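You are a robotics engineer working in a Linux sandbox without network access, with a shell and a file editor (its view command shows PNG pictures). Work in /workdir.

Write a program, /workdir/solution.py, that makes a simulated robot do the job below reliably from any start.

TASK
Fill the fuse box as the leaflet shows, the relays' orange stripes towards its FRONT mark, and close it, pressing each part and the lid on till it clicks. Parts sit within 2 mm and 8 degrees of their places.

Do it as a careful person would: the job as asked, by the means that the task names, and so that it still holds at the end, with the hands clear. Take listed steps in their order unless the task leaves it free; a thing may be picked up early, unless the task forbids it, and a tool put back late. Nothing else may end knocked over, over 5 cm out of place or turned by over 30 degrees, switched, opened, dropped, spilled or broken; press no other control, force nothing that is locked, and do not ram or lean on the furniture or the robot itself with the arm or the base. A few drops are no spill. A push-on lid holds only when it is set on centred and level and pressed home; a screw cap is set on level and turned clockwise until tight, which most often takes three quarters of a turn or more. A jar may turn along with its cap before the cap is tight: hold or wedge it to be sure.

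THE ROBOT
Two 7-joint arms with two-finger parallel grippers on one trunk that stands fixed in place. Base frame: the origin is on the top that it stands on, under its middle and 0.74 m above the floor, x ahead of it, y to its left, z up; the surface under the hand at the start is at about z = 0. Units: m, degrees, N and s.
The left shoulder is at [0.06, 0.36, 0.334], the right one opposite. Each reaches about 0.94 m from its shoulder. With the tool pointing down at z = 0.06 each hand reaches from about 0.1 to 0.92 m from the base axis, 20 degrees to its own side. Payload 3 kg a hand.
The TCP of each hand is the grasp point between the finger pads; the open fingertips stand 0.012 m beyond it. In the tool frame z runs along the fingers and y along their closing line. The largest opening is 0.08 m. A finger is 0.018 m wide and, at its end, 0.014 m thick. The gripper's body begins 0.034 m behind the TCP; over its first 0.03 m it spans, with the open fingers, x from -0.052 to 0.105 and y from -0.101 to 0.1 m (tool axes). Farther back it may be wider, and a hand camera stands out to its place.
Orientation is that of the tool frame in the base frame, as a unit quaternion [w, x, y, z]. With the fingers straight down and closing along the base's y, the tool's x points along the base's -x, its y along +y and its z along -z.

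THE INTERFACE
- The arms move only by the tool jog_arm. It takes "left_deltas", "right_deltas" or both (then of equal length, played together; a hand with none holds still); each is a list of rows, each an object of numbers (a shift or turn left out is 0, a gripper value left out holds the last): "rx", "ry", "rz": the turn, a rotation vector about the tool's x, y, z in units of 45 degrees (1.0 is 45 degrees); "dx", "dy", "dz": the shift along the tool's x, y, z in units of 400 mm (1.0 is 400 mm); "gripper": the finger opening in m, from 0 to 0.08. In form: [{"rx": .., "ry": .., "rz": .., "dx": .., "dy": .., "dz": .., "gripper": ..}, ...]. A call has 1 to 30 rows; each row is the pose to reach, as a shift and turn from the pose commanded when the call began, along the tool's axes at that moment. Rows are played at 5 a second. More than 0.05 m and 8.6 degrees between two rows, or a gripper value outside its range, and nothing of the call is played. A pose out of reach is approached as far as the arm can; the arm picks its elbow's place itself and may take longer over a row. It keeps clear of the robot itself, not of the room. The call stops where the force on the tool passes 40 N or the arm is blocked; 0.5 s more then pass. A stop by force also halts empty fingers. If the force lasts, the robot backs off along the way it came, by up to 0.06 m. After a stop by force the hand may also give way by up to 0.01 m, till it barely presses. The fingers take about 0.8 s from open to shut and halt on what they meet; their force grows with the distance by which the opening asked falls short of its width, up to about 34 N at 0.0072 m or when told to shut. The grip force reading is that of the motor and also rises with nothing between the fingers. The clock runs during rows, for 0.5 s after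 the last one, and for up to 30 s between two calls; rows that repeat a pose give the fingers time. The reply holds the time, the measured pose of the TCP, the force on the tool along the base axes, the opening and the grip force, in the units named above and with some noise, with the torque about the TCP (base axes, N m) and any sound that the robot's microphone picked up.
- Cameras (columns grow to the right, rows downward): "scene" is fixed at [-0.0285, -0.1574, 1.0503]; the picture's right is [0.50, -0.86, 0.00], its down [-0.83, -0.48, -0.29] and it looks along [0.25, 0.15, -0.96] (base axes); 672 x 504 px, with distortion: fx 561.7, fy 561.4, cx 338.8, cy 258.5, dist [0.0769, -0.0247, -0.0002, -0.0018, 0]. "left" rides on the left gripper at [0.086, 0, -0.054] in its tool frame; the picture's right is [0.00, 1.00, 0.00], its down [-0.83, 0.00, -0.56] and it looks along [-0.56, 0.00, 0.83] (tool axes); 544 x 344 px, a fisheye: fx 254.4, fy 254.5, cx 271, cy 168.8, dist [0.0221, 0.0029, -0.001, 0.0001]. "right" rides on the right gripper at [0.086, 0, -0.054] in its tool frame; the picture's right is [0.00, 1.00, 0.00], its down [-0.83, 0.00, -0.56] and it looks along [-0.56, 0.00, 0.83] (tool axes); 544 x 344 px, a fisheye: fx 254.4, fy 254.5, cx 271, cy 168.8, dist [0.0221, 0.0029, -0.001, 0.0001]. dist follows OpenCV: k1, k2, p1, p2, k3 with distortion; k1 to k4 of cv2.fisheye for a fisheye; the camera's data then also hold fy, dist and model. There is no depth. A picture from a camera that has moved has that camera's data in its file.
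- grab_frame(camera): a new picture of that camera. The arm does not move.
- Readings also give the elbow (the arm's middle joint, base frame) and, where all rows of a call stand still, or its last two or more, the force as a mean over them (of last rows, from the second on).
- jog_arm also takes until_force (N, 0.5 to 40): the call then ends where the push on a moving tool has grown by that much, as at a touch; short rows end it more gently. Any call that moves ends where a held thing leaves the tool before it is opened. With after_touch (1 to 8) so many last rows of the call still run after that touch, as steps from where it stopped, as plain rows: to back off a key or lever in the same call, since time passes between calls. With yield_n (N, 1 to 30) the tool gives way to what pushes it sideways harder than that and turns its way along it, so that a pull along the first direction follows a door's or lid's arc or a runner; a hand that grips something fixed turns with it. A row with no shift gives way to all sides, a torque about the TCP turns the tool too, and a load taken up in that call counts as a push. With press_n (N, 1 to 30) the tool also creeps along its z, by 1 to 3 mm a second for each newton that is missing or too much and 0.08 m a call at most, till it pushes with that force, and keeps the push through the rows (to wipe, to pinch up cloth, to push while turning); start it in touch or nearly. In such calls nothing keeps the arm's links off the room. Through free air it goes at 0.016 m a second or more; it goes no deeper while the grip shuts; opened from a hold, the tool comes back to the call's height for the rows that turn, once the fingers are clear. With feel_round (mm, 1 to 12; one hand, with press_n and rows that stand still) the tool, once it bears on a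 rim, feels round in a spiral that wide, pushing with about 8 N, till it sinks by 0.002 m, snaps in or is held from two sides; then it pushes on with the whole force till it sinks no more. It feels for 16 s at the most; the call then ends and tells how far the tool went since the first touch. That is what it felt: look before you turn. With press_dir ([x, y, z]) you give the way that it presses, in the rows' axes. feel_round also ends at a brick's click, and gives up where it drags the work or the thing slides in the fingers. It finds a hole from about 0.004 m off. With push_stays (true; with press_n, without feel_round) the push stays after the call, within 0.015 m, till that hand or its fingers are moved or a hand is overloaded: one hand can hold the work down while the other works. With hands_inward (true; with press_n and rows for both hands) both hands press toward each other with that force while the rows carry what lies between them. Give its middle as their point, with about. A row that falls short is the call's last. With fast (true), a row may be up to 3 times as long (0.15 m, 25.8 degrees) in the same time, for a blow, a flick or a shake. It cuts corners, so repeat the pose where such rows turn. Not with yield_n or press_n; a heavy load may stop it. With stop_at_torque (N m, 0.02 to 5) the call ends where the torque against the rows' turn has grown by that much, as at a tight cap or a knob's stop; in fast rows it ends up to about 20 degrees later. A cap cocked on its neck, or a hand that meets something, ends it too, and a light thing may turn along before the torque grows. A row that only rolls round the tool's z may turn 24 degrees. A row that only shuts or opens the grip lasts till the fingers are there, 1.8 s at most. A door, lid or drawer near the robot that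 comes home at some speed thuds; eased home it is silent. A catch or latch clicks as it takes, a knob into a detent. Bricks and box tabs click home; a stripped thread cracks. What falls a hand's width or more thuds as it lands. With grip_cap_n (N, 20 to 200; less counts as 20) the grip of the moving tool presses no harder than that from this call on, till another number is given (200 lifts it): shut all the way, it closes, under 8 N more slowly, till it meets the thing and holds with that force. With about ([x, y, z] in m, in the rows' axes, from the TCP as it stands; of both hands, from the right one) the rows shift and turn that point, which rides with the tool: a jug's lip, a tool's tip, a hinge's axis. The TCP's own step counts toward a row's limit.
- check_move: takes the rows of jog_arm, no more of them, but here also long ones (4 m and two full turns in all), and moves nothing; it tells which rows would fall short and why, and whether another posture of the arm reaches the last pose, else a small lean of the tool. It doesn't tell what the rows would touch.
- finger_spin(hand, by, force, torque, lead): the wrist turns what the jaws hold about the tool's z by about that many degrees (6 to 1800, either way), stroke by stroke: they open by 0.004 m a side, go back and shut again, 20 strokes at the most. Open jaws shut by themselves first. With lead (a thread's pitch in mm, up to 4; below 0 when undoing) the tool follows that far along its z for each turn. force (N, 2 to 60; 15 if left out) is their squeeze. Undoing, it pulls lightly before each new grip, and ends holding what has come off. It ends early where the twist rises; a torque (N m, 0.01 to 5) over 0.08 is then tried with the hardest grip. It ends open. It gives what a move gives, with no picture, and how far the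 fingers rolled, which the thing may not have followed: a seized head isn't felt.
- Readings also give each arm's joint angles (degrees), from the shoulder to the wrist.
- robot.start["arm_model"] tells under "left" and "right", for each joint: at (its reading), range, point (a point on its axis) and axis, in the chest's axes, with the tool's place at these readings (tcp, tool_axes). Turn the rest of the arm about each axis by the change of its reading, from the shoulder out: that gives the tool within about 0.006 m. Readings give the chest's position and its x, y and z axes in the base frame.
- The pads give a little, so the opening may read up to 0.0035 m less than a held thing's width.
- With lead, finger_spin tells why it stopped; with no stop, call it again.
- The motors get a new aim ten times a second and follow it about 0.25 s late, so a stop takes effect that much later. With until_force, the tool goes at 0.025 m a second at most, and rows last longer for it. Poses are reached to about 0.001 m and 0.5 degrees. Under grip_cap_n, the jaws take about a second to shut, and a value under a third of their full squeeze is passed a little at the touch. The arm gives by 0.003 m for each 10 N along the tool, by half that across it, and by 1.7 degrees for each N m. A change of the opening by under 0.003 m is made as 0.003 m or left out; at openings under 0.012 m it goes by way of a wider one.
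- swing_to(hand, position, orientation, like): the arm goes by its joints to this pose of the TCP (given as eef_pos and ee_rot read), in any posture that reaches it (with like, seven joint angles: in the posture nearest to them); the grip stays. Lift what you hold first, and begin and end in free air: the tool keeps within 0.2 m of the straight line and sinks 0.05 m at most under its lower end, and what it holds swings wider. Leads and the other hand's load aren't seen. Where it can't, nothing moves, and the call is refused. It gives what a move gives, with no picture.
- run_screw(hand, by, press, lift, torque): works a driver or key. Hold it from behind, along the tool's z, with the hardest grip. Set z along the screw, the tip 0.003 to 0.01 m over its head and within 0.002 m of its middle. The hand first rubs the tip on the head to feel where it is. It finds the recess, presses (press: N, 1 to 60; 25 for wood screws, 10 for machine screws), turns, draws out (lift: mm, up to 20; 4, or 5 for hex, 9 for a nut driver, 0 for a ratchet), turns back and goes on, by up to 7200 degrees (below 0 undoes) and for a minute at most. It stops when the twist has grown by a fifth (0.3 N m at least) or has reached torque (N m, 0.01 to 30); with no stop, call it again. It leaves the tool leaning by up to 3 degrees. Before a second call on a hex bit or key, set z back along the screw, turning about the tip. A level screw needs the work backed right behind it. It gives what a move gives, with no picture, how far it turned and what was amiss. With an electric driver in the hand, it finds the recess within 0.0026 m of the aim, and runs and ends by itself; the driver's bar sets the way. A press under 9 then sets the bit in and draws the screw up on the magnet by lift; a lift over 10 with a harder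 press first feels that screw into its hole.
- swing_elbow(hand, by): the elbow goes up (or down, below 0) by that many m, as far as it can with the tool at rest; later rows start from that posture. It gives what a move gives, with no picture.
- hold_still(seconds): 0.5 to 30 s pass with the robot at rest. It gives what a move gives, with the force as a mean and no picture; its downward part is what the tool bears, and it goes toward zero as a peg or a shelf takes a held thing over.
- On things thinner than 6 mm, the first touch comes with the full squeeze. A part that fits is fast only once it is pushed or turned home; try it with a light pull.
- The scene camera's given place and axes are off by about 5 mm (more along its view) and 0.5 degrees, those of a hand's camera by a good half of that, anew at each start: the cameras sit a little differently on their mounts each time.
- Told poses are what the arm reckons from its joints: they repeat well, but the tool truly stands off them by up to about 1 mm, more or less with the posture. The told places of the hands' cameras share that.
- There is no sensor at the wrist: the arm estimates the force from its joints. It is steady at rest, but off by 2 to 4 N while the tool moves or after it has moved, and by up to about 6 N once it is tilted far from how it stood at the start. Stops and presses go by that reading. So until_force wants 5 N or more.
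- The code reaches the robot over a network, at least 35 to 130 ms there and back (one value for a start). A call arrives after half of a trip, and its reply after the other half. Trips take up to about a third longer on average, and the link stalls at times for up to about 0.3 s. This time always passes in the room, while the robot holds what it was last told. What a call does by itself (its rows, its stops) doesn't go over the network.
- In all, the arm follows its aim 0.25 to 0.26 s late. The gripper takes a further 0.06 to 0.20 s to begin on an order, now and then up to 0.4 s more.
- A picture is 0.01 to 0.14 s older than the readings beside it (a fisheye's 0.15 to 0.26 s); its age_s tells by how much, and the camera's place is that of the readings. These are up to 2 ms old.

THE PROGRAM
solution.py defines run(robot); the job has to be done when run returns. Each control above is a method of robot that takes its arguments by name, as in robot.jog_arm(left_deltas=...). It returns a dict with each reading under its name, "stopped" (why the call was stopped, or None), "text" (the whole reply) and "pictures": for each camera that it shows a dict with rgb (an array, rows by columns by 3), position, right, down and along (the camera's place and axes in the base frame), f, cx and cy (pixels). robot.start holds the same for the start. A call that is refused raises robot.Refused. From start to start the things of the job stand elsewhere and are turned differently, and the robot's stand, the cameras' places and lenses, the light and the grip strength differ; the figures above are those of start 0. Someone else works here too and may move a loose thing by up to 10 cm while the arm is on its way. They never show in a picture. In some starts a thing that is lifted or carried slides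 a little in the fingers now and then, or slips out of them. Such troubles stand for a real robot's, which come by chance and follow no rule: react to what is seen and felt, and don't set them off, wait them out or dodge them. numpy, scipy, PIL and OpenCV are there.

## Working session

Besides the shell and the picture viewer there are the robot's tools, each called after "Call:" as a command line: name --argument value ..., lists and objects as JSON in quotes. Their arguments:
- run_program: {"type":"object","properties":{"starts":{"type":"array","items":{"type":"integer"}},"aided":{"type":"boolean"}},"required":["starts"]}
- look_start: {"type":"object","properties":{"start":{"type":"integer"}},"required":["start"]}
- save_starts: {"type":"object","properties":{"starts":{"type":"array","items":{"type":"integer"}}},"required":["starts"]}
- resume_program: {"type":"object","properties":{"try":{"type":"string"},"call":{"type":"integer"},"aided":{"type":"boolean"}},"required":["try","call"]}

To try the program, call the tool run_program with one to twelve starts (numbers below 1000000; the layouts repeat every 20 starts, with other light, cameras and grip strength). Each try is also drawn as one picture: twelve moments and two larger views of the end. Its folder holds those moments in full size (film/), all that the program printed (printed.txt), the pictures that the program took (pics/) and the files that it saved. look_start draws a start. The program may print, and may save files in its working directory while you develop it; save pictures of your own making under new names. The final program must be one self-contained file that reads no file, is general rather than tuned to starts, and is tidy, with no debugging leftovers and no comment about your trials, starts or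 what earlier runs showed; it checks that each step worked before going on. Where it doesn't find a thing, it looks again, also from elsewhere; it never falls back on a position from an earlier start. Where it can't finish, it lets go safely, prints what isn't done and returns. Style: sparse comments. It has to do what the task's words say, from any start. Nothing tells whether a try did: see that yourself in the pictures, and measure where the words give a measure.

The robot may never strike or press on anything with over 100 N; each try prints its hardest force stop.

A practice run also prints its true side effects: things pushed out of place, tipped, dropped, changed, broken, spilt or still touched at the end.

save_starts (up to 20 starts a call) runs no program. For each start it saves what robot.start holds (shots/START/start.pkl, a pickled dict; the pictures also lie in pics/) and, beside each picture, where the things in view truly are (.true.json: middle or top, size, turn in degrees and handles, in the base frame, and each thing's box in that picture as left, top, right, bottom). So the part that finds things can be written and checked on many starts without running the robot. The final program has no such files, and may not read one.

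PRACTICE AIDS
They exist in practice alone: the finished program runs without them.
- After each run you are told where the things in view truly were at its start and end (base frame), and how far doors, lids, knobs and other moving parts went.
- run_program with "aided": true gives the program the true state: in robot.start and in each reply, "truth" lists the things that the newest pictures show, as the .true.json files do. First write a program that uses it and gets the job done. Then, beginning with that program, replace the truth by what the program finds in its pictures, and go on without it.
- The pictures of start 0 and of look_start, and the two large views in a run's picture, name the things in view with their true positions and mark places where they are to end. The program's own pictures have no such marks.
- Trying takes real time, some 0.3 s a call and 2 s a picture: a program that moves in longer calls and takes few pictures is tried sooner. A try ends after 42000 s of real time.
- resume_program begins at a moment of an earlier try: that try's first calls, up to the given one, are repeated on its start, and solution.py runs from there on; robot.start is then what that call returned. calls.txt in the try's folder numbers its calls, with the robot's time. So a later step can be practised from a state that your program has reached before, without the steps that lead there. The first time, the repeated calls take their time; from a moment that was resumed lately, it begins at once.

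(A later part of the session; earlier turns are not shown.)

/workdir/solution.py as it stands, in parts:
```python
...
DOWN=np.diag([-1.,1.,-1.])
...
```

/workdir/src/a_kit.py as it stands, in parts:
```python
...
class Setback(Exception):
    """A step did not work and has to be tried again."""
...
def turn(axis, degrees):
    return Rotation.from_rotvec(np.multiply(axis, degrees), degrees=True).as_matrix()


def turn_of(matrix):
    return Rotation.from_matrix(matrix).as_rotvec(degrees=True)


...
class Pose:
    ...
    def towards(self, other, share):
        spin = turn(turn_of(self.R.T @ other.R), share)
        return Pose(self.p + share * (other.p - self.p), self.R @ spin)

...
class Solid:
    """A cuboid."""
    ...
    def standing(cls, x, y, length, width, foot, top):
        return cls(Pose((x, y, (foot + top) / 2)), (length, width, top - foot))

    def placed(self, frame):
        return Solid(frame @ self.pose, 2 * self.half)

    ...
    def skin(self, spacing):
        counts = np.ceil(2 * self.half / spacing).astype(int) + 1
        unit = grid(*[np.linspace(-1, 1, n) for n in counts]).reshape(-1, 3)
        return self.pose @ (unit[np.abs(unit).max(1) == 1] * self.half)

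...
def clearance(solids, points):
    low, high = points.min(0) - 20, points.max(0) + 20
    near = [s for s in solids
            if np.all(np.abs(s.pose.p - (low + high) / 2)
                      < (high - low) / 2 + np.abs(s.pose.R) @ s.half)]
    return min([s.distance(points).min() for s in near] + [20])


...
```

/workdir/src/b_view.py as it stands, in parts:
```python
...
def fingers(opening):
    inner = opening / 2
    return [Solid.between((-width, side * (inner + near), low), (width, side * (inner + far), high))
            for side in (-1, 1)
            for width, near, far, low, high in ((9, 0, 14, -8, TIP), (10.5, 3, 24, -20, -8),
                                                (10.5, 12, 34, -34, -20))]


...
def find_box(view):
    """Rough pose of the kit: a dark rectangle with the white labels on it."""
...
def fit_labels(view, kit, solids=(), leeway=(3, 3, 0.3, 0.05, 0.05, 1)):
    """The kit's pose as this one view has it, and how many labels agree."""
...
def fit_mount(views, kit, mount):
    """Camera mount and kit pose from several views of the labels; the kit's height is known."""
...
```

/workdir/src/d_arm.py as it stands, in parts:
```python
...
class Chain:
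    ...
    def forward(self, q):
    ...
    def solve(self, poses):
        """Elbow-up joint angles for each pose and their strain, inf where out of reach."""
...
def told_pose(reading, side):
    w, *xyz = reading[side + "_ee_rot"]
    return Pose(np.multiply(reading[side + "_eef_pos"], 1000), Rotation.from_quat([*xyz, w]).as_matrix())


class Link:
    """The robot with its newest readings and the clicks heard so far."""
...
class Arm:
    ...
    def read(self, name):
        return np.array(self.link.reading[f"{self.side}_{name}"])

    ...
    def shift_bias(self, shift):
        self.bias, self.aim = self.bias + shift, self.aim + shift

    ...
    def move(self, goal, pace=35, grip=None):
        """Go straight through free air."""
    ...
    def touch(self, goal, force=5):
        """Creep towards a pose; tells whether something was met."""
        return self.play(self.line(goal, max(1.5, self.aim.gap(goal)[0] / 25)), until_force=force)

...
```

```bash
cd /workdir && df -h . | tail -1 && cat > src/e_job.py <<'E'


# ---------------------------------------------------------------- moving about

CRUISE = 76
ROBOT = [Solid.standing(45, y, 210, 240, 0, 420) for y in (-360, 360)] + [Solid.standing(45, 0, 100, 100, 0, 900)]


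def hand_points(opening, load=()):
    return np.concatenate([s.skin(5) for s in fingers(opening) + list(load)] + [s.skin(18) for s in PALM])


class Bench:
    """Both arms at the kit: calibration, and travel that keeps clear of what stands there."""

    def __init__(self, robot):
        self.link = Link(robot)
        self.arms = [Arm(self.link, side) for side in ("right", "left")]
        self.kit = None

    def other(self, arm):
        return self.arms[arm is self.arms[0]]

    def fixtures(self):
        return [s.placed(self.kit) for s in [BOARD] + BOX + HOLDERS] if self.kit else []

    def obstacles(self):
        return self.fixtures() + [s.placed(self.kit) for s in ROOM if self.kit] + ROBOT

    def upright(self, x, y, z, yaw):
        return self.kit @ Pose((x, y, z), turn(Z, yaw) @ DOWN)

    def travel(self, arm, goal, load=(), grip=None):
        """Go up, across and down; by the joints where a straight line would wind the arm up."""
        points, solids = hand_points(max(arm.opening, grip or 0), load), self.obstacles()
        now = np.radians(arm.read("joint angles"))

        def raised(pose, floor):
            return pose + max(0, floor - (pose @ points)[:, 2].min()) * Z

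        def clear(poses):
            return all(clearance(solids, pose @ points) > 4 for pose in poses)

        shares = np.linspace(0, 1, 12)
        for floor in (CRUISE, CRUISE + 50, CRUISE + 110):
            start, end = raised(arm.aim, floor), raised(goal, floor)
            path = [start.towards(end, share) for share in shares]
            q, strain = arm.chain.solve(path)
            smooth = np.abs(np.diff(np.r_[[now], q], axis=0)).max() < 0.6
            if smooth and strain.max() < max(strain[0], strain[-1]) + 0.5 and clear(path[1:]):
                swing = False
                break
            p, R, _, _ = arm.chain.forward(now + shares[:, None] * (q[-1] - now))
            if floor > CRUISE and np.isfinite(strain[-1]) and clear(map(Pose, p[2:], R[2:])):
                swing = True
                break
        else:
            raise Setback(f"no free way for the {arm.side} hand")
        if arm.aim.gap(start)[0] > 1:
            arm.move(start)
        if swing:
            arm.swing(end, q[-1])
        arm.move(end, grip=grip)
        if end.gap(goal)[0] > 1:
            arm.move(goal)

    def take_turn(self, arm):
        idle = self.other(arm)
        if idle.pose.gap(idle.home)[0] > 10:
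            self.travel(idle, idle.home)

    def look_from(self, arm, pose, grip=80):
        self.take_turn(arm)
        self.travel(arm, pose, grip=grip)
        return arm.look()

    def easiest(self, poses):
        """For each pose the arm that takes it with the least strain, or None."""
        strain = np.array([arm.chain.solve(poses)[1] for arm in self.arms])
        solids, points = self.obstacles(), hand_points(80)
        return [self.arms[s.argmin()] if s.min() < 1 and clearance(solids, pose @ points) > 6 else None
                for s, pose in zip(strain.T, poses)]

    def register(self):
        """Find the box, then calibrate each hand's height and camera on it."""
        for arm in self.arms:
            arm.move(arm.aim + (400 - arm.aim.p[2]) * Z)
            arm.move(arm.home)
        scout = self.arms[0]
        for x, y in ((360, 0), (400, -140), (400, 140), (470, 0)):
            view = self.look_from(scout, Pose((x, y, 260), turn(Y, 25) @ DOWN))
            kit, count = fit_labels(view, find_box(view), leeway=(8, 8, 8, 1, 1, 2))
            if count >= 8:
                break
        else:
            raise Setback("the fuse box is not in sight")
        self.kit = Pose(kit.p * (1, 1, 0), turn(Z, turn_of(kit.R)[2]))
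        for arm in self.arms:
            self.calibrate(arm, first=arm is scout)

    def calibrate(self, arm, first):
        away = -np.sign(arm.home.p[1])
        self.take_turn(arm)
        spot = self.upright(0, 21 * away, BOX_TOP + TIP, 0)
        self.travel(arm, spot + 14 * Z, grip=0)
        if not arm.touch(spot + -10 * Z) or arm.pose.gap(spot)[0] > 9:
            raise Setback("the box's top is not where it was seen")
        arm.shift_bias((spot.p - arm.pose.p) * Z)
        stations = ((25, -20, 0), (35, 55, 0), (10, 25, 80), (-5, 45, 165), (15, 10, -70))
        poses = [self.upright(x, y * away, 135, yaw * away) for x, y, yaw in stations]
        views = [self.look_from(arm, pose) for pose, strain in zip(poses, arm.chain.solve(poses)[1])
                 if strain < 1.5]
        kit, arm.mount = fit_mount(views, self.kit, CAMERA)
        if first:
            self.kit = kit
        arm.shift_bias(self.kit.p - kit.p)
E
cat > dev/hook.py <<'E'


import pickle, time, traceback
np.set_printoptions(precision=2, suppress=True, linewidth=200)
LOG = dict(views=[], notes=[])
_call, _look = Link.call, Arm.look
TRUTH = {}
NCALL = [0]
def call(self, name, **kw):
    try:
        r = _call(self, name, **kw)
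    except Setback as e:
        print('  REFUSED', e); raise
    NCALL[0] += 1
    if name == 'grab_frame': TRUTH['last'] = r.get('truth')
    elif name == 'check_move':
        if 'short' in r['text']: print('  check', r['text'][:300])
    else:
        hs = [h for h in ('left', 'right') if h + '_deltas' in kw or kw.get('hand') == h]
        for h in hs:
            P = told_pose(r, h)
            heard = [l for l in r['text'].split('\n') if l.startswith('heard')]
            print('  %d %.0fs %s %s%s p%s r%s F%s w%.1f J%s %s %s' % (NCALL[0], r['time_s'], h[0], name[:3], len(kw.get(h + '_deltas', ())), P.p.round(1), turn_of(P.R @ DOWN.T).round(1),
                  np.round(r[h + '_wrist_force']).astype(int), r[h + '_gripper_width'] * 1e3, np.round(r[h + '_joint angles']).astype(int), (r['stopped'] or '')[:110], heard or ''))
    return r
def look(self):
    v = _look(self)
    v.index = len(LOG['views'])
    LOG['views'].append(dict(side=self.side, tool=(v.tool.p, v.tool.R), bias=self.bias.copy(), mount=(self.mount.p, self.mount.R), opening=v.opening, truth=TRUTH['last'], call=NCALL[0]))
    print('  %d view %d' % (NCALL[0], v.index))
    return v
Link.call, Arm.look = call, look
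_run = run
def run(robot):
    t = time.time(); c = time.process_time()
    try: _run(robot)
    finally:
        pickle.dump(LOG, open('log.pkl', 'wb')); print('real %.0f cpu %.0f views %d' % (time.time() - t, time.process_time() - c, len(LOG['views'])))
E
cat > dev/collect.py <<'E'


def run(robot):
    b = Bench(robot)
    b.register()
    LOG['kit'] = (b.kit.p, b.kit.R)
    LOG['arms'] = {a.side: (a.bias, a.mount.p, a.mount.R) for a in b.arms}
    LOG['first'] = len(LOG['views'])
    poses = [b.upright(x, y, 120, yaw) for x, y in ((10, -215), (150, -205), (42, 200)) for yaw in (-90, 0, 90, 180)]
    who = b.easiest(poses)
    for arm in b.arms[::-1]:
        for p, w in zip(poses, who):
            if w is arm:
                try: b.look_from(arm, p)
                except Setback as e: print('SETBACK', e)
    print('kit', b.kit.p, turn_of(b.kit.R), [(a.bias, a.mount.p, turn_of((CAMERA.inv @ a.mount).R)) for a in b.arms], [w and w.side[0] for w in who])
E
cat > build.sh <<'E'
#!/bin/bash
# build.sh [extra dev files...] : sources + extras + logging hook ; build.sh final : sources only
cd /workdir
if [ "$1" = final ]; then cat src/*.py > solution.py; else cat src/*.py "$@" dev/hook.py > solution.py; fi
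python -c "import ast;ast.parse(open('solution.py').read())"
E
chmod +x build.sh; ./build.sh dev/collect.py
```

```text
/dev/vda        252G  1.6G   80G   2% /
```

Call:
run_program --starts '[19]' --aided true

```text
start 19: the program ran to its end; ended at 139 s after 70 calls; force stops 0; side effects: none; picture: runs/012_start19/film.png
truly, at the start (base frame, m): black cube relay middle [0.297, 0.125, 0.031], turned -90.0 degrees; grey cube relay middle [0.367, 0.125, 0.031], turned -90.0 degrees; black cube relay middle [0.227, 0.125, 0.031], turned -90.0 degrees; blue micro relay middle [0.367, 0.058, 0.031], turned -90.0 degrees; white micro relay middle [0.227, 0.058, 0.031], turned -90.0 degrees; blue micro relay middle [0.297, 0.058, 0.031], turned -90.0 degrees; green cartridge fuse middle [0.432, -0.292, 0.023], turned -90.0 degrees; pink cartridge fuse middle [0.382, -0.27, 0.023], turned -90.0 degrees; yellow cartridge fuse middle [0.432, -0.338, 0.023], turned -90.0 degrees; blue cartridge fuse middle [0.382, -0.36, 0.023], turned -90.0 degrees; red cartridge fuse middle [0.382, -0.315, 0.023], turned -90.0 degrees; red blade fuse middle [0.302, -0.298, 0.023], turned -90.0 degrees; blue blade fuse middle [0.25, -0.344, 0.015], turned 150.0 degrees; orange blade fuse middle [0.302, -0.37, 0.023], turned -90.0 degrees; yellow blade fuse middle [0.227, -0.262, 0.023], turned -90.0 degrees; red blade fuse middle [0.23, -0.418, 0.003], turned 115.0 degrees
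truly, at the end (base frame, m): black cube relay middle [0.297, 0.125, 0.031], turned -90.0 degrees; grey cube relay middle [0.367, 0.125, 0.031], turned -90.0 degrees; black cube relay middle [0.227, 0.125, 0.031], turned -90.0 degrees; blue micro relay middle [0.367, 0.058, 0.031], turned -90.0 degrees; white micro relay middle [0.227, 0.058, 0.031], turned -90.0 degrees; blue micro relay middle [0.297, 0.058, 0.031], turned -90.0 degrees; green cartridge fuse middle [0.432, -0.292, 0.023], turned -90.0 degrees; pink cartridge fuse middle [0.382, -0.27, 0.023], turned -90.0 degrees; yellow cartridge fuse middle [0.432, -0.338, 0.023], turned -90.0 degrees; blue cartridge fuse middle [0.382, -0.36, 0.023], turned -90.0 degrees; red cartridge fuse middle [0.382, -0.315, 0.023], turned -90.0 degrees; red blade fuse middle [0.302, -0.298, 0.023], turned -90.0 degrees; blue blade fuse middle [0.25, -0.344, 0.015], turned 150.0 degrees; orange blade fuse middle [0.302, -0.37, 0.023], turned -90.0 degrees; yellow blade fuse middle [0.227, -0.262, 0.023], turned -90.0 degrees; green blade fuse middle [0.302, -0.262, 0.023], turned -90.0 degrees
5  5 53 70]  
  43 89s l swi0 p[ 266.  -325.4  138.6] r[ 0.   0.  89.8] F[ 0 -1  1] w80.1 J[  63   43   14   85  -12   53 -190]  
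  44 90s l jog2 p[ 265.9 -325.4  138.5] r[ 0.  0. 90.] F[ 0 -1  0] w80.1 J[  63   43   14   85  -12   53 -190]  
  45 91s l jog2 p[ 265.9 -325.4  138.5] r[ 0.  0. 90.] F[ 0 -1  1] w80.1 J[  63   43   14   85  -12   53 -190]  
  46 92s l jog2 p[ 266.  -325.3  119.2] r[ 0.   0.  89.8] F[-1  0  1] w80.1 J[  63   45   14   85  -12   52 -190]  
  47 view 11
  48 96s l jog17 p[ 265.5 -325.2  119.4] r[  0.4   0.2 180. ] F[1 1 0] w80.1 J[  76   44   -3   86    3   51 -108]  
  49 view 12
  50 100s l jog17 p[ 405.6 -315.2  119.7] r[ -0.    0.1 -90. ] F[-2  0  0] w80.1 J[ 76  55 -20  69  19  60 -36]  
  51 view 13
  52 104s l jog17 p[ 405.8 -315.1  119.2] r[ 0.  -0.1  0. ] F[0 1 1] w80.1 J[ 84  58 -33  68  32  62  49]  
  53 view 14
  54 106s l jog2 p[ 406.  -315.2  138.5] r[ 0.1 -0.1  0. ] F[0 2 0] w80.1 J[ 84  57 -34  68  31  64  49]  
  55 110s l swi0 p[ 405.6 -315.   138.6] r[  0.5   0.  179.9] F[-1  1  0] w80.1 J[  62   51    2   69   -1   60 -117]  
  56 111s l jog2 p[ 405.7 -315.   138.5] r[  0.5   0.  180. ] F[-1  1  0] w80.1 J[  62   51    2   69   -1   60 -117]  
  57 112s l jog2 p[ 405.6 -315.   138.5] r[  0.5   0.  180. ] F[-1  1  0] w80.1 J[  62   51    2   69   -1   60 -117]  
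  58 113s l jog2 p[ 405.8 -314.8  119.4] r[  0.2   0.2 180. ] F[-1  0  1] w80.1 J[  62   53    2   70   -2   58 -116]  
  59 view 15
  60 118s l jog17 p[297.9  89.5 119.7] r[  0.    0.  -89.9] F[-1  0  1] w80.1 J[ 62  -5 -15 164  -3  21 -39]  
  61 view 16
  62 122s l jog19 p[430.2 360.2 520.2] r[-0.2 -0.1 -0.2] F[0 0 0] w80.1 J[ 26 -35 -18 122 -10  91  10]  
  63 126s r jog17 p[ 405.3 -315.9  119.9] r[-0.1  0.1 90. ] F[-1  0 -1] w79.8 J[ 32  -7 -27 166  -9  21 -76]  
  64 view 17
  65 130s r jog17 p[297.6  89.4 118.9] r[0.  0.3 0. ] F[0 0 1] w79.8 J[ 62  14   0 136   0  30  62]  
  66 view 18
  67 135s r jog17 p[297.6  89.4 119.2] r[-0.3  0.1 90. ] F[0 1 0] w79.8 J[ 47  15  14 136  -8  30 -22]  
  68 view 19
  69 139s r jog17 p[297.8  89.  119. ] r[ -0.2   0.2 179.9] F[-2  2  0] w79.8 J[  34   16   27  136  -15   31 -107]  
  70 view 20
kit [ 255.68 -110.27    0.  ] [ 0.    0.   -0.02] [(array([0. , 0. , 0.4]), array([ 87.92,  -1.92, -52.33]), array([-0.27,  0.14,  0.2 ])), (array([-0.06, -0.05,  0.3 ]), array([ 81.7 ,   1.5 , -44.84]), array([ 0.08, -0.06, -0.25]))] ['l', 'l', 'l', 'l', 'l', 'l', 'r', 'l', 'l', 'r', 'r', 'r']
real 100 cpu 4 views 21
```

```bash
cd /workdir && cat runs/012_start19/printed.txt | cut -c1-170
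```

```text
  1 2s r jog6 p[ 399.5 -506.9  399.3] r[0.  0.  0.1] F[-1  0 -1] w80.1 J[-23 -34   0 141   0  73 -24]  
  2 4s r jog10 p[ 429.9 -360.3  519.7] r[0. 0. 0.] F[-2  1 -1] w80.1 J[-17 -34  12 123   6  90  -7]  
  3 6s l jog6 p[485.2  -7.  400. ] r[0. 0. 0.] F[-2  2  0] w80.1 J[ 35   0   6 108   0  72  41]  
  4 10s l jog16 p[429.5 359.8 519.9] r[0. 0. 0.] F[0 0 0] w80.1 J[ 21 -34 -15 123  -8  91   9]  
  5 14s r jog17 p[360.4   0.2 260. ] r[ 0.2 25.   0.1] F[ 0  0 -1] w80.1 J[ -3   3  48 126  16  71  37]  
  6 view 0
  7 18s r swi0 p[256.1 -88.2 138.5] r[-0.2 -0.2  0.2] F[ 1 -1  0] w80.1 J[ 52 -12   2 168   1  25  54]  
  8 19s r jog2 p[256.2 -88.2 138.5] r[-0.2 -0.1  0.2] F[ 1 -1  0] w80.1 J[ 52 -12   2 168   1  25  54]  
  9 21s r jog2 p[256.2 -88.3 138.9] r[-0.2 -0.1  0.2] F[1 0 0] w0.0 J[ 52 -12   2 168   1  25  54]  
  10 23s r jog6 p[256.3 -88.2  76.9] r[-0.2 -0.1  0.2] F[-1  0  2] w0.0 J[ 51   2   3 167  -2  11  55]  
  11 26s r jog16 p[256.8 -88.8  62.5] r[-0.2 -0.1  0.2] F[0 0 1] w0.0 J[ 51   6   2 166  -3   8  56] stopped in row 12 (right hand): the force on the tool changed by as m
  12 27s r jog2 p[256.5 -88.9  88. ] r[-0.2 -0.1  0.2] F[-1  1  0] w0.0 J[ 50   0   4 167  -1  13  55]  
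  13 28s r jog6 p[ 281.5 -130.2  133.4] r[0.3 0.1 0.5] F[ 0  1 -1] w79.8 J[ 46 -14   0 171   1  23  45]  
  14 view 1
  15 31s r jog7 p[291.4 -54.9 133.9] r[0.3 0.1 0.5] F[-1  0 -1] w79.8 J[ 49  -4   4 160   1  24  51]  
  16 view 2
  17 35s r jog16 p[266.4 -84.3 134.1] r[ 0.4  0.1 80. ] F[0 2 1] w79.8 J[ 55 -10  -2 166   0  24 -27]  
  18 view 3
  19 39s r jog17 p[251.6 -65.3 134. ] r[  0.   -0.5 165.2] F[-1 -1 -1] w79.8 J[  67   -9  -11  165   -4   24 -106]  
  20 view 4
  21 46s r jog28 p[ 431.1 -362.   517.6] r[0.3 0.1 0. ] F[0 0 0] w79.8 J[ 10 -33  -8 123  -4  90   4]  
  22 52s l jog24 p[ 255.5 -131.5   88.2] r[0.  0.  0.1] F[0 2 2] w0.0 J[ 46  23  20 131 -16  28  80]  
  23 52s l jog2 p[ 255.8 -131.8   76.6] r[-0.1  0.   0.1] F[0 0 2] w0.0 J[ 47  24  20 131 -18  27  81]  
  24 56s l jog16 p[ 255.8 -132.    62.6] r[0.  0.  0.1] F[-1 -1  2] w0.0 J[ 48  27  18 130 -19  26  82] stopped in row 12 (left hand): the force on the tool changed by as
  25 57s l jog2 p[ 255.9 -131.6   88.9] r[-0.1  0.   0.1] F[-2  0  0] w0.0 J[ 46  23  20 131 -16  28  80]  
  26 58s l jog6 p[280.6 -89.7 134. ] r[-0.2  0.   0.1] F[ 0 -1  1] w80.1 J[ 40  13  23 137 -10  31  71]  
  27 view 5
  28 61s l jog7 p[ 290.7 -165.   134.7] r[-0.2 -0.1  0.1] F[0 1 1] w80.1 J[ 44  22  22 122 -14  37  76]  
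  29 view 6
  30 65s l jog16 p[ 265.7 -134.9  134.7] r[ -0.1  -0.1 -80.2] F[-1 -2  1] w80.1 J[ 30  20  37 130 -20  36   2]  
  31 view 7
  32 66s l jog2 p[ 265.8 -134.9  138.4] r[ -0.1  -0.1 -80.2] F[0 0 1] w80.1 J[ 30  20  37 130 -20  36   1]  
  33 69s l swi0 p[ 250.6 -155.   138.4] r[  -0.2   -0.  -165.3] F[0 1 0] w80.1 J[ 69  17   1 128   0  35 -95]  
  34 70s l jog2 p[ 250.7 -155.   138.4] r[  -0.2   -0.2 -165.2] F[0 0 0] w80.1 J[ 69  17   1 128   0  35 -95]  
  35 71s l jog2 p[ 250.7 -155.   138.4] r[  -0.2   -0.2 -165.2] F[0 1 0] w80.1 J[ 69  17   1 128   0  35 -95]  
  36 72s l jog2 p[ 250.5 -155.   135. ] r[  -0.2   -0.  -165.2] F[0 1 1] w80.1 J[ 69  18   1 128   0  35 -95]  
  37 view 8
  38 76s l jog15 p[ 265.5 -325.   119.2] r[  0.1  -0.  -90.1] F[-1  2  1] w80.1 J[ 82  44 -10  85   9  51 -22]  
  39 view 9
  40 81s l jog17 p[ 265.5 -325.1  119.7] r[ 0.2 -0.1  0.2] F[-1  0  1] w80.1 J[ 81  44 -10  85   8  51  69]  
  41 view 10
  42 82s l jog2 p[ 265.5 -325.3  138.6] r[ 0.2 -0.1  0.1] F[0 0 1] w80.1 J[79 42 -7 85  5 53 70]  
  43 89s l swi0 p[ 266.  -325.4  138.6] r[ 0.   0.  89.8] F[ 0 -1  1] w80.1 J[  63   43   14   85  -12   53 -190]  
  44 90s l jog2 p[ 265.9 -325.4  138.5] r[ 0.  0. 90.] F[ 0 -1  0] w80.1 J[  63   43   14   85  -12   53 -190]  
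  45 91s l jog2 p[ 265.9 -325.4  138.5] r[ 0.  0. 90.] F[ 0 -1  1] w80.1 J[  63   43   14   85  -12   53 -190]  
  46 92s l jog2 p[ 266.  -325.3  119.2] r[ 0.   0.  89.8] F[-1  0  1] w80.1 J[  63   45   14   85  -12   52 -190]  
  47 view 11
  48 96s l jog17 p[ 265.5 -325.2  119.4] r[  0.4   0.2 180. ] F[1 1 0] w80.1 J[  76   44   -3   86    3   51 -108]  
  49 view 12
  50 100s l jog17 p[ 405.6 -315.2  119.7] r[ -0.    0.1 -90. ] F[-2  0  0] w80.1 J[ 76  55 -20  69  19  60 -36]  
  51 view 13
  52 104s l jog17 p[ 405.8 -315.1  119.2] r[ 0.  -0.1  0. ] F[0 1 1] w80.1 J[ 84  58 -33  68  32  62  49]  
  53 view 14
  54 106s l jog2 p[ 406.  -315.2  138.5] r[ 0.1 -0.1  0. ] F[0 2 0] w80.1 J[ 84  57 -34  68  31  64  49]  
  55 110s l swi0 p[ 405.6 -315.   138.6] r[  0.5   0.  179.9] F[-1  1  0] w80.1 J[  62   51    2   69   -1   60 -117]  
  56 111s l jog2 p[ 405.7 -315.   138.5] r[  0.5   0.  180. ] F[-1  1  0] w80.1 J[  62   51    2   69   -1   60 -117]  
  57 112s l jog2 p[ 405.6 -315.   138.5] r[  0.5   0.  180. ] F[-1  1  0] w80.1 J[  62   51    2   69   -1   60 -117]  
  58 113s l jog2 p[ 405.8 -314.8  119.4] r[  0.2   0.2 180. ] F[-1  0  1] w80.1 J[  62   53    2   70   -2   58 -116]  
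  59 view 15
  60 118s l jog17 p[297.9  89.5 119.7] r[  0.    0.  -89.9] F[-1  0  1] w80.1 J[ 62  -5 -15 164  -3  21 -39]  
  61 view 16
  62 122s l jog19 p[430.2 360.2 520.2] r[-0.2 -0.1 -0.2] F[0 0 0] w80.1 J[ 26 -35 -18 122 -10  91  10]  
  63 126s r jog17 p[ 405.3 -315.9  119.9] r[-0.1  0.1 90. ] F[-1  0 -1] w79.8 J[ 32  -7 -27 166  -9  21 -76]  
  64 view 17
  65 130s r jog17 p[297.6  89.4 118.9] r[0.  0.3 0. ] F[0 0 1] w79.8 J[ 62  14   0 136   0  30  62]  
  66 view 18
  67 135s r jog17 p[297.6  89.4 119.2] r[-0.3  0.1 90. ] F[0 1 0] w79.8 J[ 47  15  14 136  -8  30 -22]  
  68 view 19
  69 139s r jog17 p[297.8  89.  119. ] r[ -0.2   0.2 179.9] F[-2  2  0] w79.8 J[  34   16   27  136  -15   31 -107]  
  70 view 20
kit [ 255.68 -110.27    0.  ] [ 0.    0.   -0.02] [(array([0. , 0. , 0.4]), array([ 87.92,  -1.92, -52.33]), array([-0.27,  0.14,  0.2 ])), (array([-0.06, -0.05,  0.3 ]),
real 100 cpu 4 views 21
```

```bash
cd /workdir && ls && cat build.sh && cat src/a_kit.py && cat src/b_view.py
```

```text
build.sh
crop.py
dev
pics
runs
sheet.py
shots
solution.py
src
start0
t.py
v.png
v1.png
v2.png
#!/bin/bash
# build.sh [extra dev files...] : sources + extras + logging hook ; build.sh final : sources only
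cd /workdir
if [ "$1" = final ]; then cat src/*.py > solution.py; else cat src/*.py "$@" dev/hook.py > solution.py; fi
python -c "import ast;ast.parse(open('solution.py').read())"
"""Fill the fuse box as its leaflet shows and close it. Lengths are in mm."""
import itertools
from dataclasses import dataclass, field

import cv2
import numpy as np
from scipy.optimize import least_squares
from scipy.spatial.transform import Rotation


class Setback(Exception):
    """A step did not work and has to be tried again."""


# ---------------------------------------------------------------- geometry

X, Y, Z = np.eye(3)


def turn(axis, degrees):
    return Rotation.from_rotvec(np.multiply(axis, degrees), degrees=True).as_matrix()


def turn_of(matrix):
    return Rotation.from_matrix(matrix).as_rotvec(degrees=True)


def norm(v):
    return np.linalg.norm(v, axis=-1)


def grid(*axes):
    return np.stack(np.meshgrid(*axes, indexing="ij"), -1).astype(float)


class Pose:
    def __init__(self, p=(0, 0, 0), R=np.eye(3)):
        self.p, self.R = np.array(p, float), R

    def __matmul__(self, other):
        if isinstance(other, Pose):
            return Pose(self @ other.p, self.R @ other.R)
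        return np.asarray(other) @ self.R.T + self.p

    def __add__(self, shift):
        return Pose(self.p + shift, self.R)

    @property
    def inv(self):
        return Pose(-self.p @ self.R, self.R.T)

    def nudged(self, v):
        """Shifted and turned by six numbers in its own axes."""
        return self @ Pose(v[:3], turn(v[3:6], 1))

    def towards(self, other, share):
        spin = turn(turn_of(self.R.T @ other.R), share)
        return Pose(self.p + share * (other.p - self.p), self.R @ spin)

    def gap(self, other):
        return norm(other.p - self.p), norm(turn_of(self.R.T @ other.R))


class Solid:
    """A cuboid."""

    def __init__(self, pose, size):
        self.pose, self.half = pose, np.array(size, float) / 2

    @classmethod
    def between(cls, low, high):
        return cls(Pose(np.add(low, high) / 2), np.abs(np.subtract(high, low)))

    @classmethod
    def standing(cls, x, y, length, width, foot, top):
        return cls(Pose((x, y, (foot + top) / 2)), (length, width, top - foot))

    def placed(self, frame):
        return Solid(frame @ self.pose, 2 * self.half)

    def corners(self):
        return self.pose @ (grid(*[(-1, 1)] * 3).reshape(-1, 3) * self.half)

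    def skin(self, spacing):
        counts = np.ceil(2 * self.half / spacing).astype(int) + 1
        unit = grid(*[np.linspace(-1, 1, n) for n in counts]).reshape(-1, 3)
        return self.pose @ (unit[np.abs(unit).max(1) == 1] * self.half)

    def distance(self, points):
        out = np.abs(self.pose.inv @ points) - self.half
        return norm(np.maximum(out, 0)) + np.minimum(out.max(-1), 0)

    def entry(self, origin, rays):
        """How far each ray runs before it enters; inf where it misses."""
        start, way = self.pose.inv @ origin, rays @ self.pose.R + 1e-12
        a, b = (-self.half - start) / way, (self.half - start) / way
        near, far = np.minimum(a, b).max(-1), np.maximum(a, b).min(-1)
        return np.where((near < far) & (near > 0), near, np.inf)


def first_hit(solids, origin, rays):
    return np.min([s.entry(origin, rays) for s in solids] + [np.full(rays.shape[:-1], np.inf)], 0)


def clearance(solids, points):
    low, high = points.min(0) - 20, points.max(0) + 20
    near = [s for s in solids
            if np.all(np.abs(s.pose.p - (low + high) / 2)
                      < (high - low) / 2 + np.abs(s.pose.R) @ s.half)]
    return min([s.distance(points).min() for s in near] + [20])


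# ---------------------------------------------------------------- the kit
# Kit frame: origin on the table under the box's middle, FRONT towards -x.

BOARD_TOP, BOX_TOP = 12, 50
BOX_SIZE = (121, 216)
LABEL_ROWS = (
    (18.8, (86.1, 42.2, -2.0, -37.6, -66.0, -93.9), (11, 9.5, 14.5, 9, 14, 11)),
    (-17.3, (86.5, 43.5, 0.6, -42.9, -86.0), (10, 10, 10, 10, 10)),
    (-57.3, (94.5, 67.5, 40.9, 13.7, -13.5, -40.2, -67.9, -94.5), (10, 10, 7.5, 10, 10, 10, 11, 10)),
)
LABELS = np.array([(x, y, BOX_TOP) for x, ys, _ in LABEL_ROWS for y in ys])
LABEL_REACH = np.concatenate([row[2] for row in LABEL_ROWS])

BOARD = Solid.standing(79, -6.5, 313, 537, 0, BOARD_TOP)
BOX = [Solid.standing(0, 0, 129, 223, BOARD_TOP, 43.5), Solid.standing(0, 0, *BOX_SIZE, 43.5, BOX_TOP)]
HOLDERS = ([Solid.standing(x, 235, 37, 37, BOARD_TOP, 24.5) for x in (-28, 42, 112)]
           + [Solid.standing(x, 168, 29, 26.5, BOARD_TOP, 24.5) for x in (-28, 42, 112)]
           + [Solid.standing(x, y, 22.5, 24.5, BOARD_TOP, 17)
              for x, y in ((127, -160), (127, -205), (127, -250), (177, -182), (177, -228))]
           + [Solid.standing(x, y, 28, 14, BOARD_TOP, 20.3)
              for x in (-28, 47) for y in (-152, -188, -224, -260)])
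LEAFLET = Solid(Pose((240, 0, 0), turn(Y, 30.5)) @ Pose((10, 0, 155)), (20, 430, 320))
ROOM = [Solid.between((-500, -900, -200), (500, 900, 0)),
        Solid.between((430, -900, 0), (630, 900, 900)),
        Solid.between((-500, -815, 0), (500, -615, 900)), LEAFLET]


# ---------------------------------------------------------------- hands and cameras

DOWN = np.diag([-1.0, 1.0, -1.0])
TIP = 12.9
CAMERA = Pose((86, 0, -54.6), turn(Y, -34.24) @ turn(Z, 90))
PALM = [Solid.between((-33, -101, -140), (33, 101, -34)),
        Solid.between((-53, -32, -140), (106, 32, -34))]


def fingers(opening):
    inner = opening / 2
    return [Solid.between((-width, side * (inner + near), low), (width, side * (inner + far), high))
            for side in (-1, 1)
            for width, near, far, low, high in ((9, 0, 14, -8, TIP), (10.5, 3, 24, -20, -8),
                                                (10.5, 12, 34, -34, -20))]


class View:
    """A fisheye picture with the pose of the hand that took it."""

    def __init__(self, picture, tool, mount, opening):
        self.rgb, self.opening = picture["rgb"], opening
        self.focal = np.array([picture["f"], picture["fy"]])
        self.middle = np.array([picture["cx"], picture["cy"]])
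        self.warp = np.r_[picture["dist"][::-1], 1]
        self.size = np.array(self.rgb.shape[1::-1])
        self.grey = self.rgb.astype(np.float32).mean(-1)
        self.set_pose(tool, mount)

    def set_pose(self, tool, mount):
        self.tool, self.pose = tool, tool @ mount
        self.hand = [s.placed(tool) for s in fingers(self.opening) + PALM[:1]]

    def project(self, points, pose=None):
        q = (pose or self.pose).inv @ points
        radius = norm(q[..., :2]) + 1e-9
        angle = np.arctan2(radius, q[..., 2])
        scale = angle * np.polyval(self.warp, angle ** 2) / radius
        return q[..., :2] * scale[..., None] * self.focal + self.middle

    def rays(self, pixels):
        flat = (pixels - self.middle) / self.focal
        angle = bent = norm(flat) + 1e-9
        for _ in range(5):
            angle = bent / np.polyval(self.warp, angle ** 2)
        return np.concatenate([flat * (np.sin(angle) / bent)[..., None],
                               np.cos(angle)[..., None]], -1) @ self.pose.R.T

    def covers(self, pixels):
        inside = np.all((pixels > 3) & (pixels < self.size - 4), -1)
        return inside & (norm((pixels - self.middle) / self.focal) < 1.04)

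    def sees(self, points, solids=()):
        rays = points - self.pose.p
        free = first_hit(self.hand + list(solids), self.pose.p, rays / norm(rays)[..., None])
        return self.covers(self.project(points)) & (free > norm(rays) - 1)


def sample(image, pixels):
    flat = pixels.reshape(len(pixels), -1, 2).astype(np.float32)
    values = cv2.remap(image, flat[..., 0], flat[..., 1], cv2.INTER_LINEAR)
    return values.reshape(pixels.shape[:-1] + image.shape[2:])


# ---------------------------------------------------------------- finding the box

def find_box(view):
    """Rough pose of the kit: a dark rectangle with the white labels on it."""
    step = 1.5
    plan = grid(np.arange(0, 620, step), np.arange(-400, 400, step), [BOX_TOP])[:, :, 0]
    seen = view.sees(plan)
    image = np.log(sample(view.grey, view.project(plan)) + 10)
    image = np.where(seen, image - np.median(image[seen]), 0).astype(np.float32)
    cells = grid(*[np.arange(-96, 97) * step] * 2)
    outside = (np.abs(cells) - np.divide(BOX_SIZE, 2)).max(-1)
    text = np.any([np.all(np.abs(cells - label[:2]) < (3.5, reach - 1), -1)
                   for label, reach in zip(LABELS, LABEL_REACH)], 0)
    blank, around = (outside < 0) & ~text, (outside > 8) & (outside < 20)
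    pattern = (text / text.sum() + 0.5 * around / around.sum()
               - 1.5 * blank / blank.sum()).astype(np.float32)

    def match(yaw):
        turned = cv2.warpAffine(pattern, cv2.getRotationMatrix2D((96, 96), yaw, 1), pattern.shape)
        score = cv2.filter2D(image, -1, turned, borderType=cv2.BORDER_CONSTANT)
        return score.max(), yaw, plan.reshape(-1, 3)[score.argmax()] * (1, 1, 0)

    rough = max(map(match, range(-180, 180, 5)), key=lambda m: m[0])[1]
    _, yaw, place = max(map(match, rough + np.arange(-3, 3.1, 0.5)), key=lambda m: m[0])
    return Pose(place, turn(Z, yaw))


def read_labels(view, kit, solids=()):
    """Indices and pixel centres of the socket labels that are in plain sight."""
    found = []
    for index, (centre, reach) in enumerate(zip(LABELS, LABEL_REACH)):
        patch = grid(np.linspace(-6.3, 6.3, 43), np.linspace(-reach - 0.6, reach + 0.6, 75), [0])[:, :, 0]
        if not view.sees(kit @ (centre + patch[::21, ::37]), solids).all():
            continue
        for _ in range(5):
            grey = sample(view.grey, view.project(kit @ (centre + patch)))
            dark, bright = np.percentile(grey, (35, 98))
            ink = np.clip(grey - dark - 0.15 * (bright - dark), 0, None) + 1e-6
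            peak = cv2.dilate(cv2.GaussianBlur(grey, (0, 0), 1).max(0)[None], np.ones((1, 17)))
            ink /= np.maximum(cv2.GaussianBlur(peak, (0, 0), 5) - dark, 10)
            centre = centre + np.tensordot(ink, patch, 2) / ink.sum()
        if bright > dark + 25 and np.percentile(grey[[0, -1]], 95) < dark + 0.35 * (bright - dark):
            found.append((index, view.project(kit @ centre)))
    return np.array([f[0] for f in found], int), np.reshape([f[1] for f in found], (-1, 2))


def fit_labels(view, kit, solids=(), leeway=(3, 3, 0.3, 0.05, 0.05, 1)):
    """The kit's pose as this one view has it, and how many labels agree."""
    start, move = kit, np.zeros(6)
    for _ in range(3):
        index, pixels = read_labels(view, kit, solids)

        def misses(v):
            off = view.project(start.nudged(v) @ LABELS[index]) - pixels
            return np.r_[off.ravel() / 0.2, v / leeway]

        move = least_squares(misses, move, loss="soft_l1").x
        kit = start.nudged(move)
    return kit, int(np.sum(norm(view.project(kit @ LABELS[index]) - pixels) < 0.8))


def fit_mount(views, kit, mount):
    """Camera mount and kit pose from several views of the labels; the kit's height is known."""
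    loose = (8, 8, 8, 2, 2, 1)
    readings = []
    for view in views:
        seen, count = fit_labels(view, kit, leeway=loose)
        if count >= 8:
            index, pixels = read_labels(view, seen)
            good = norm(view.project(seen @ LABELS[index]) - pixels) < 0.8
            readings.append((view, index[good], pixels[good]))
    if len(readings) < 3:
        raise Setback("too few views show the box's labels")

    def unpack(v):
        return kit.nudged([v[0], v[1], 0, 0, 0, v[2]]), mount.nudged(v[3:9])

    def misses(v):
        box, camera = unpack(v)
        out = [v[3:6] / 5, v[6:9] / 0.6]
        for (view, index, pixels), slop in zip(readings, v[9:].reshape(-1, 6)):
            off = view.project(box @ LABELS[index], view.tool.nudged(slop) @ camera) - pixels
            out += [off.ravel() / 0.15, slop[:3] / 0.3, slop[3:] / 0.05]
        return np.concatenate(out)

    return unpack(least_squares(misses, np.zeros(9 + 6 * len(readings))).x)
```

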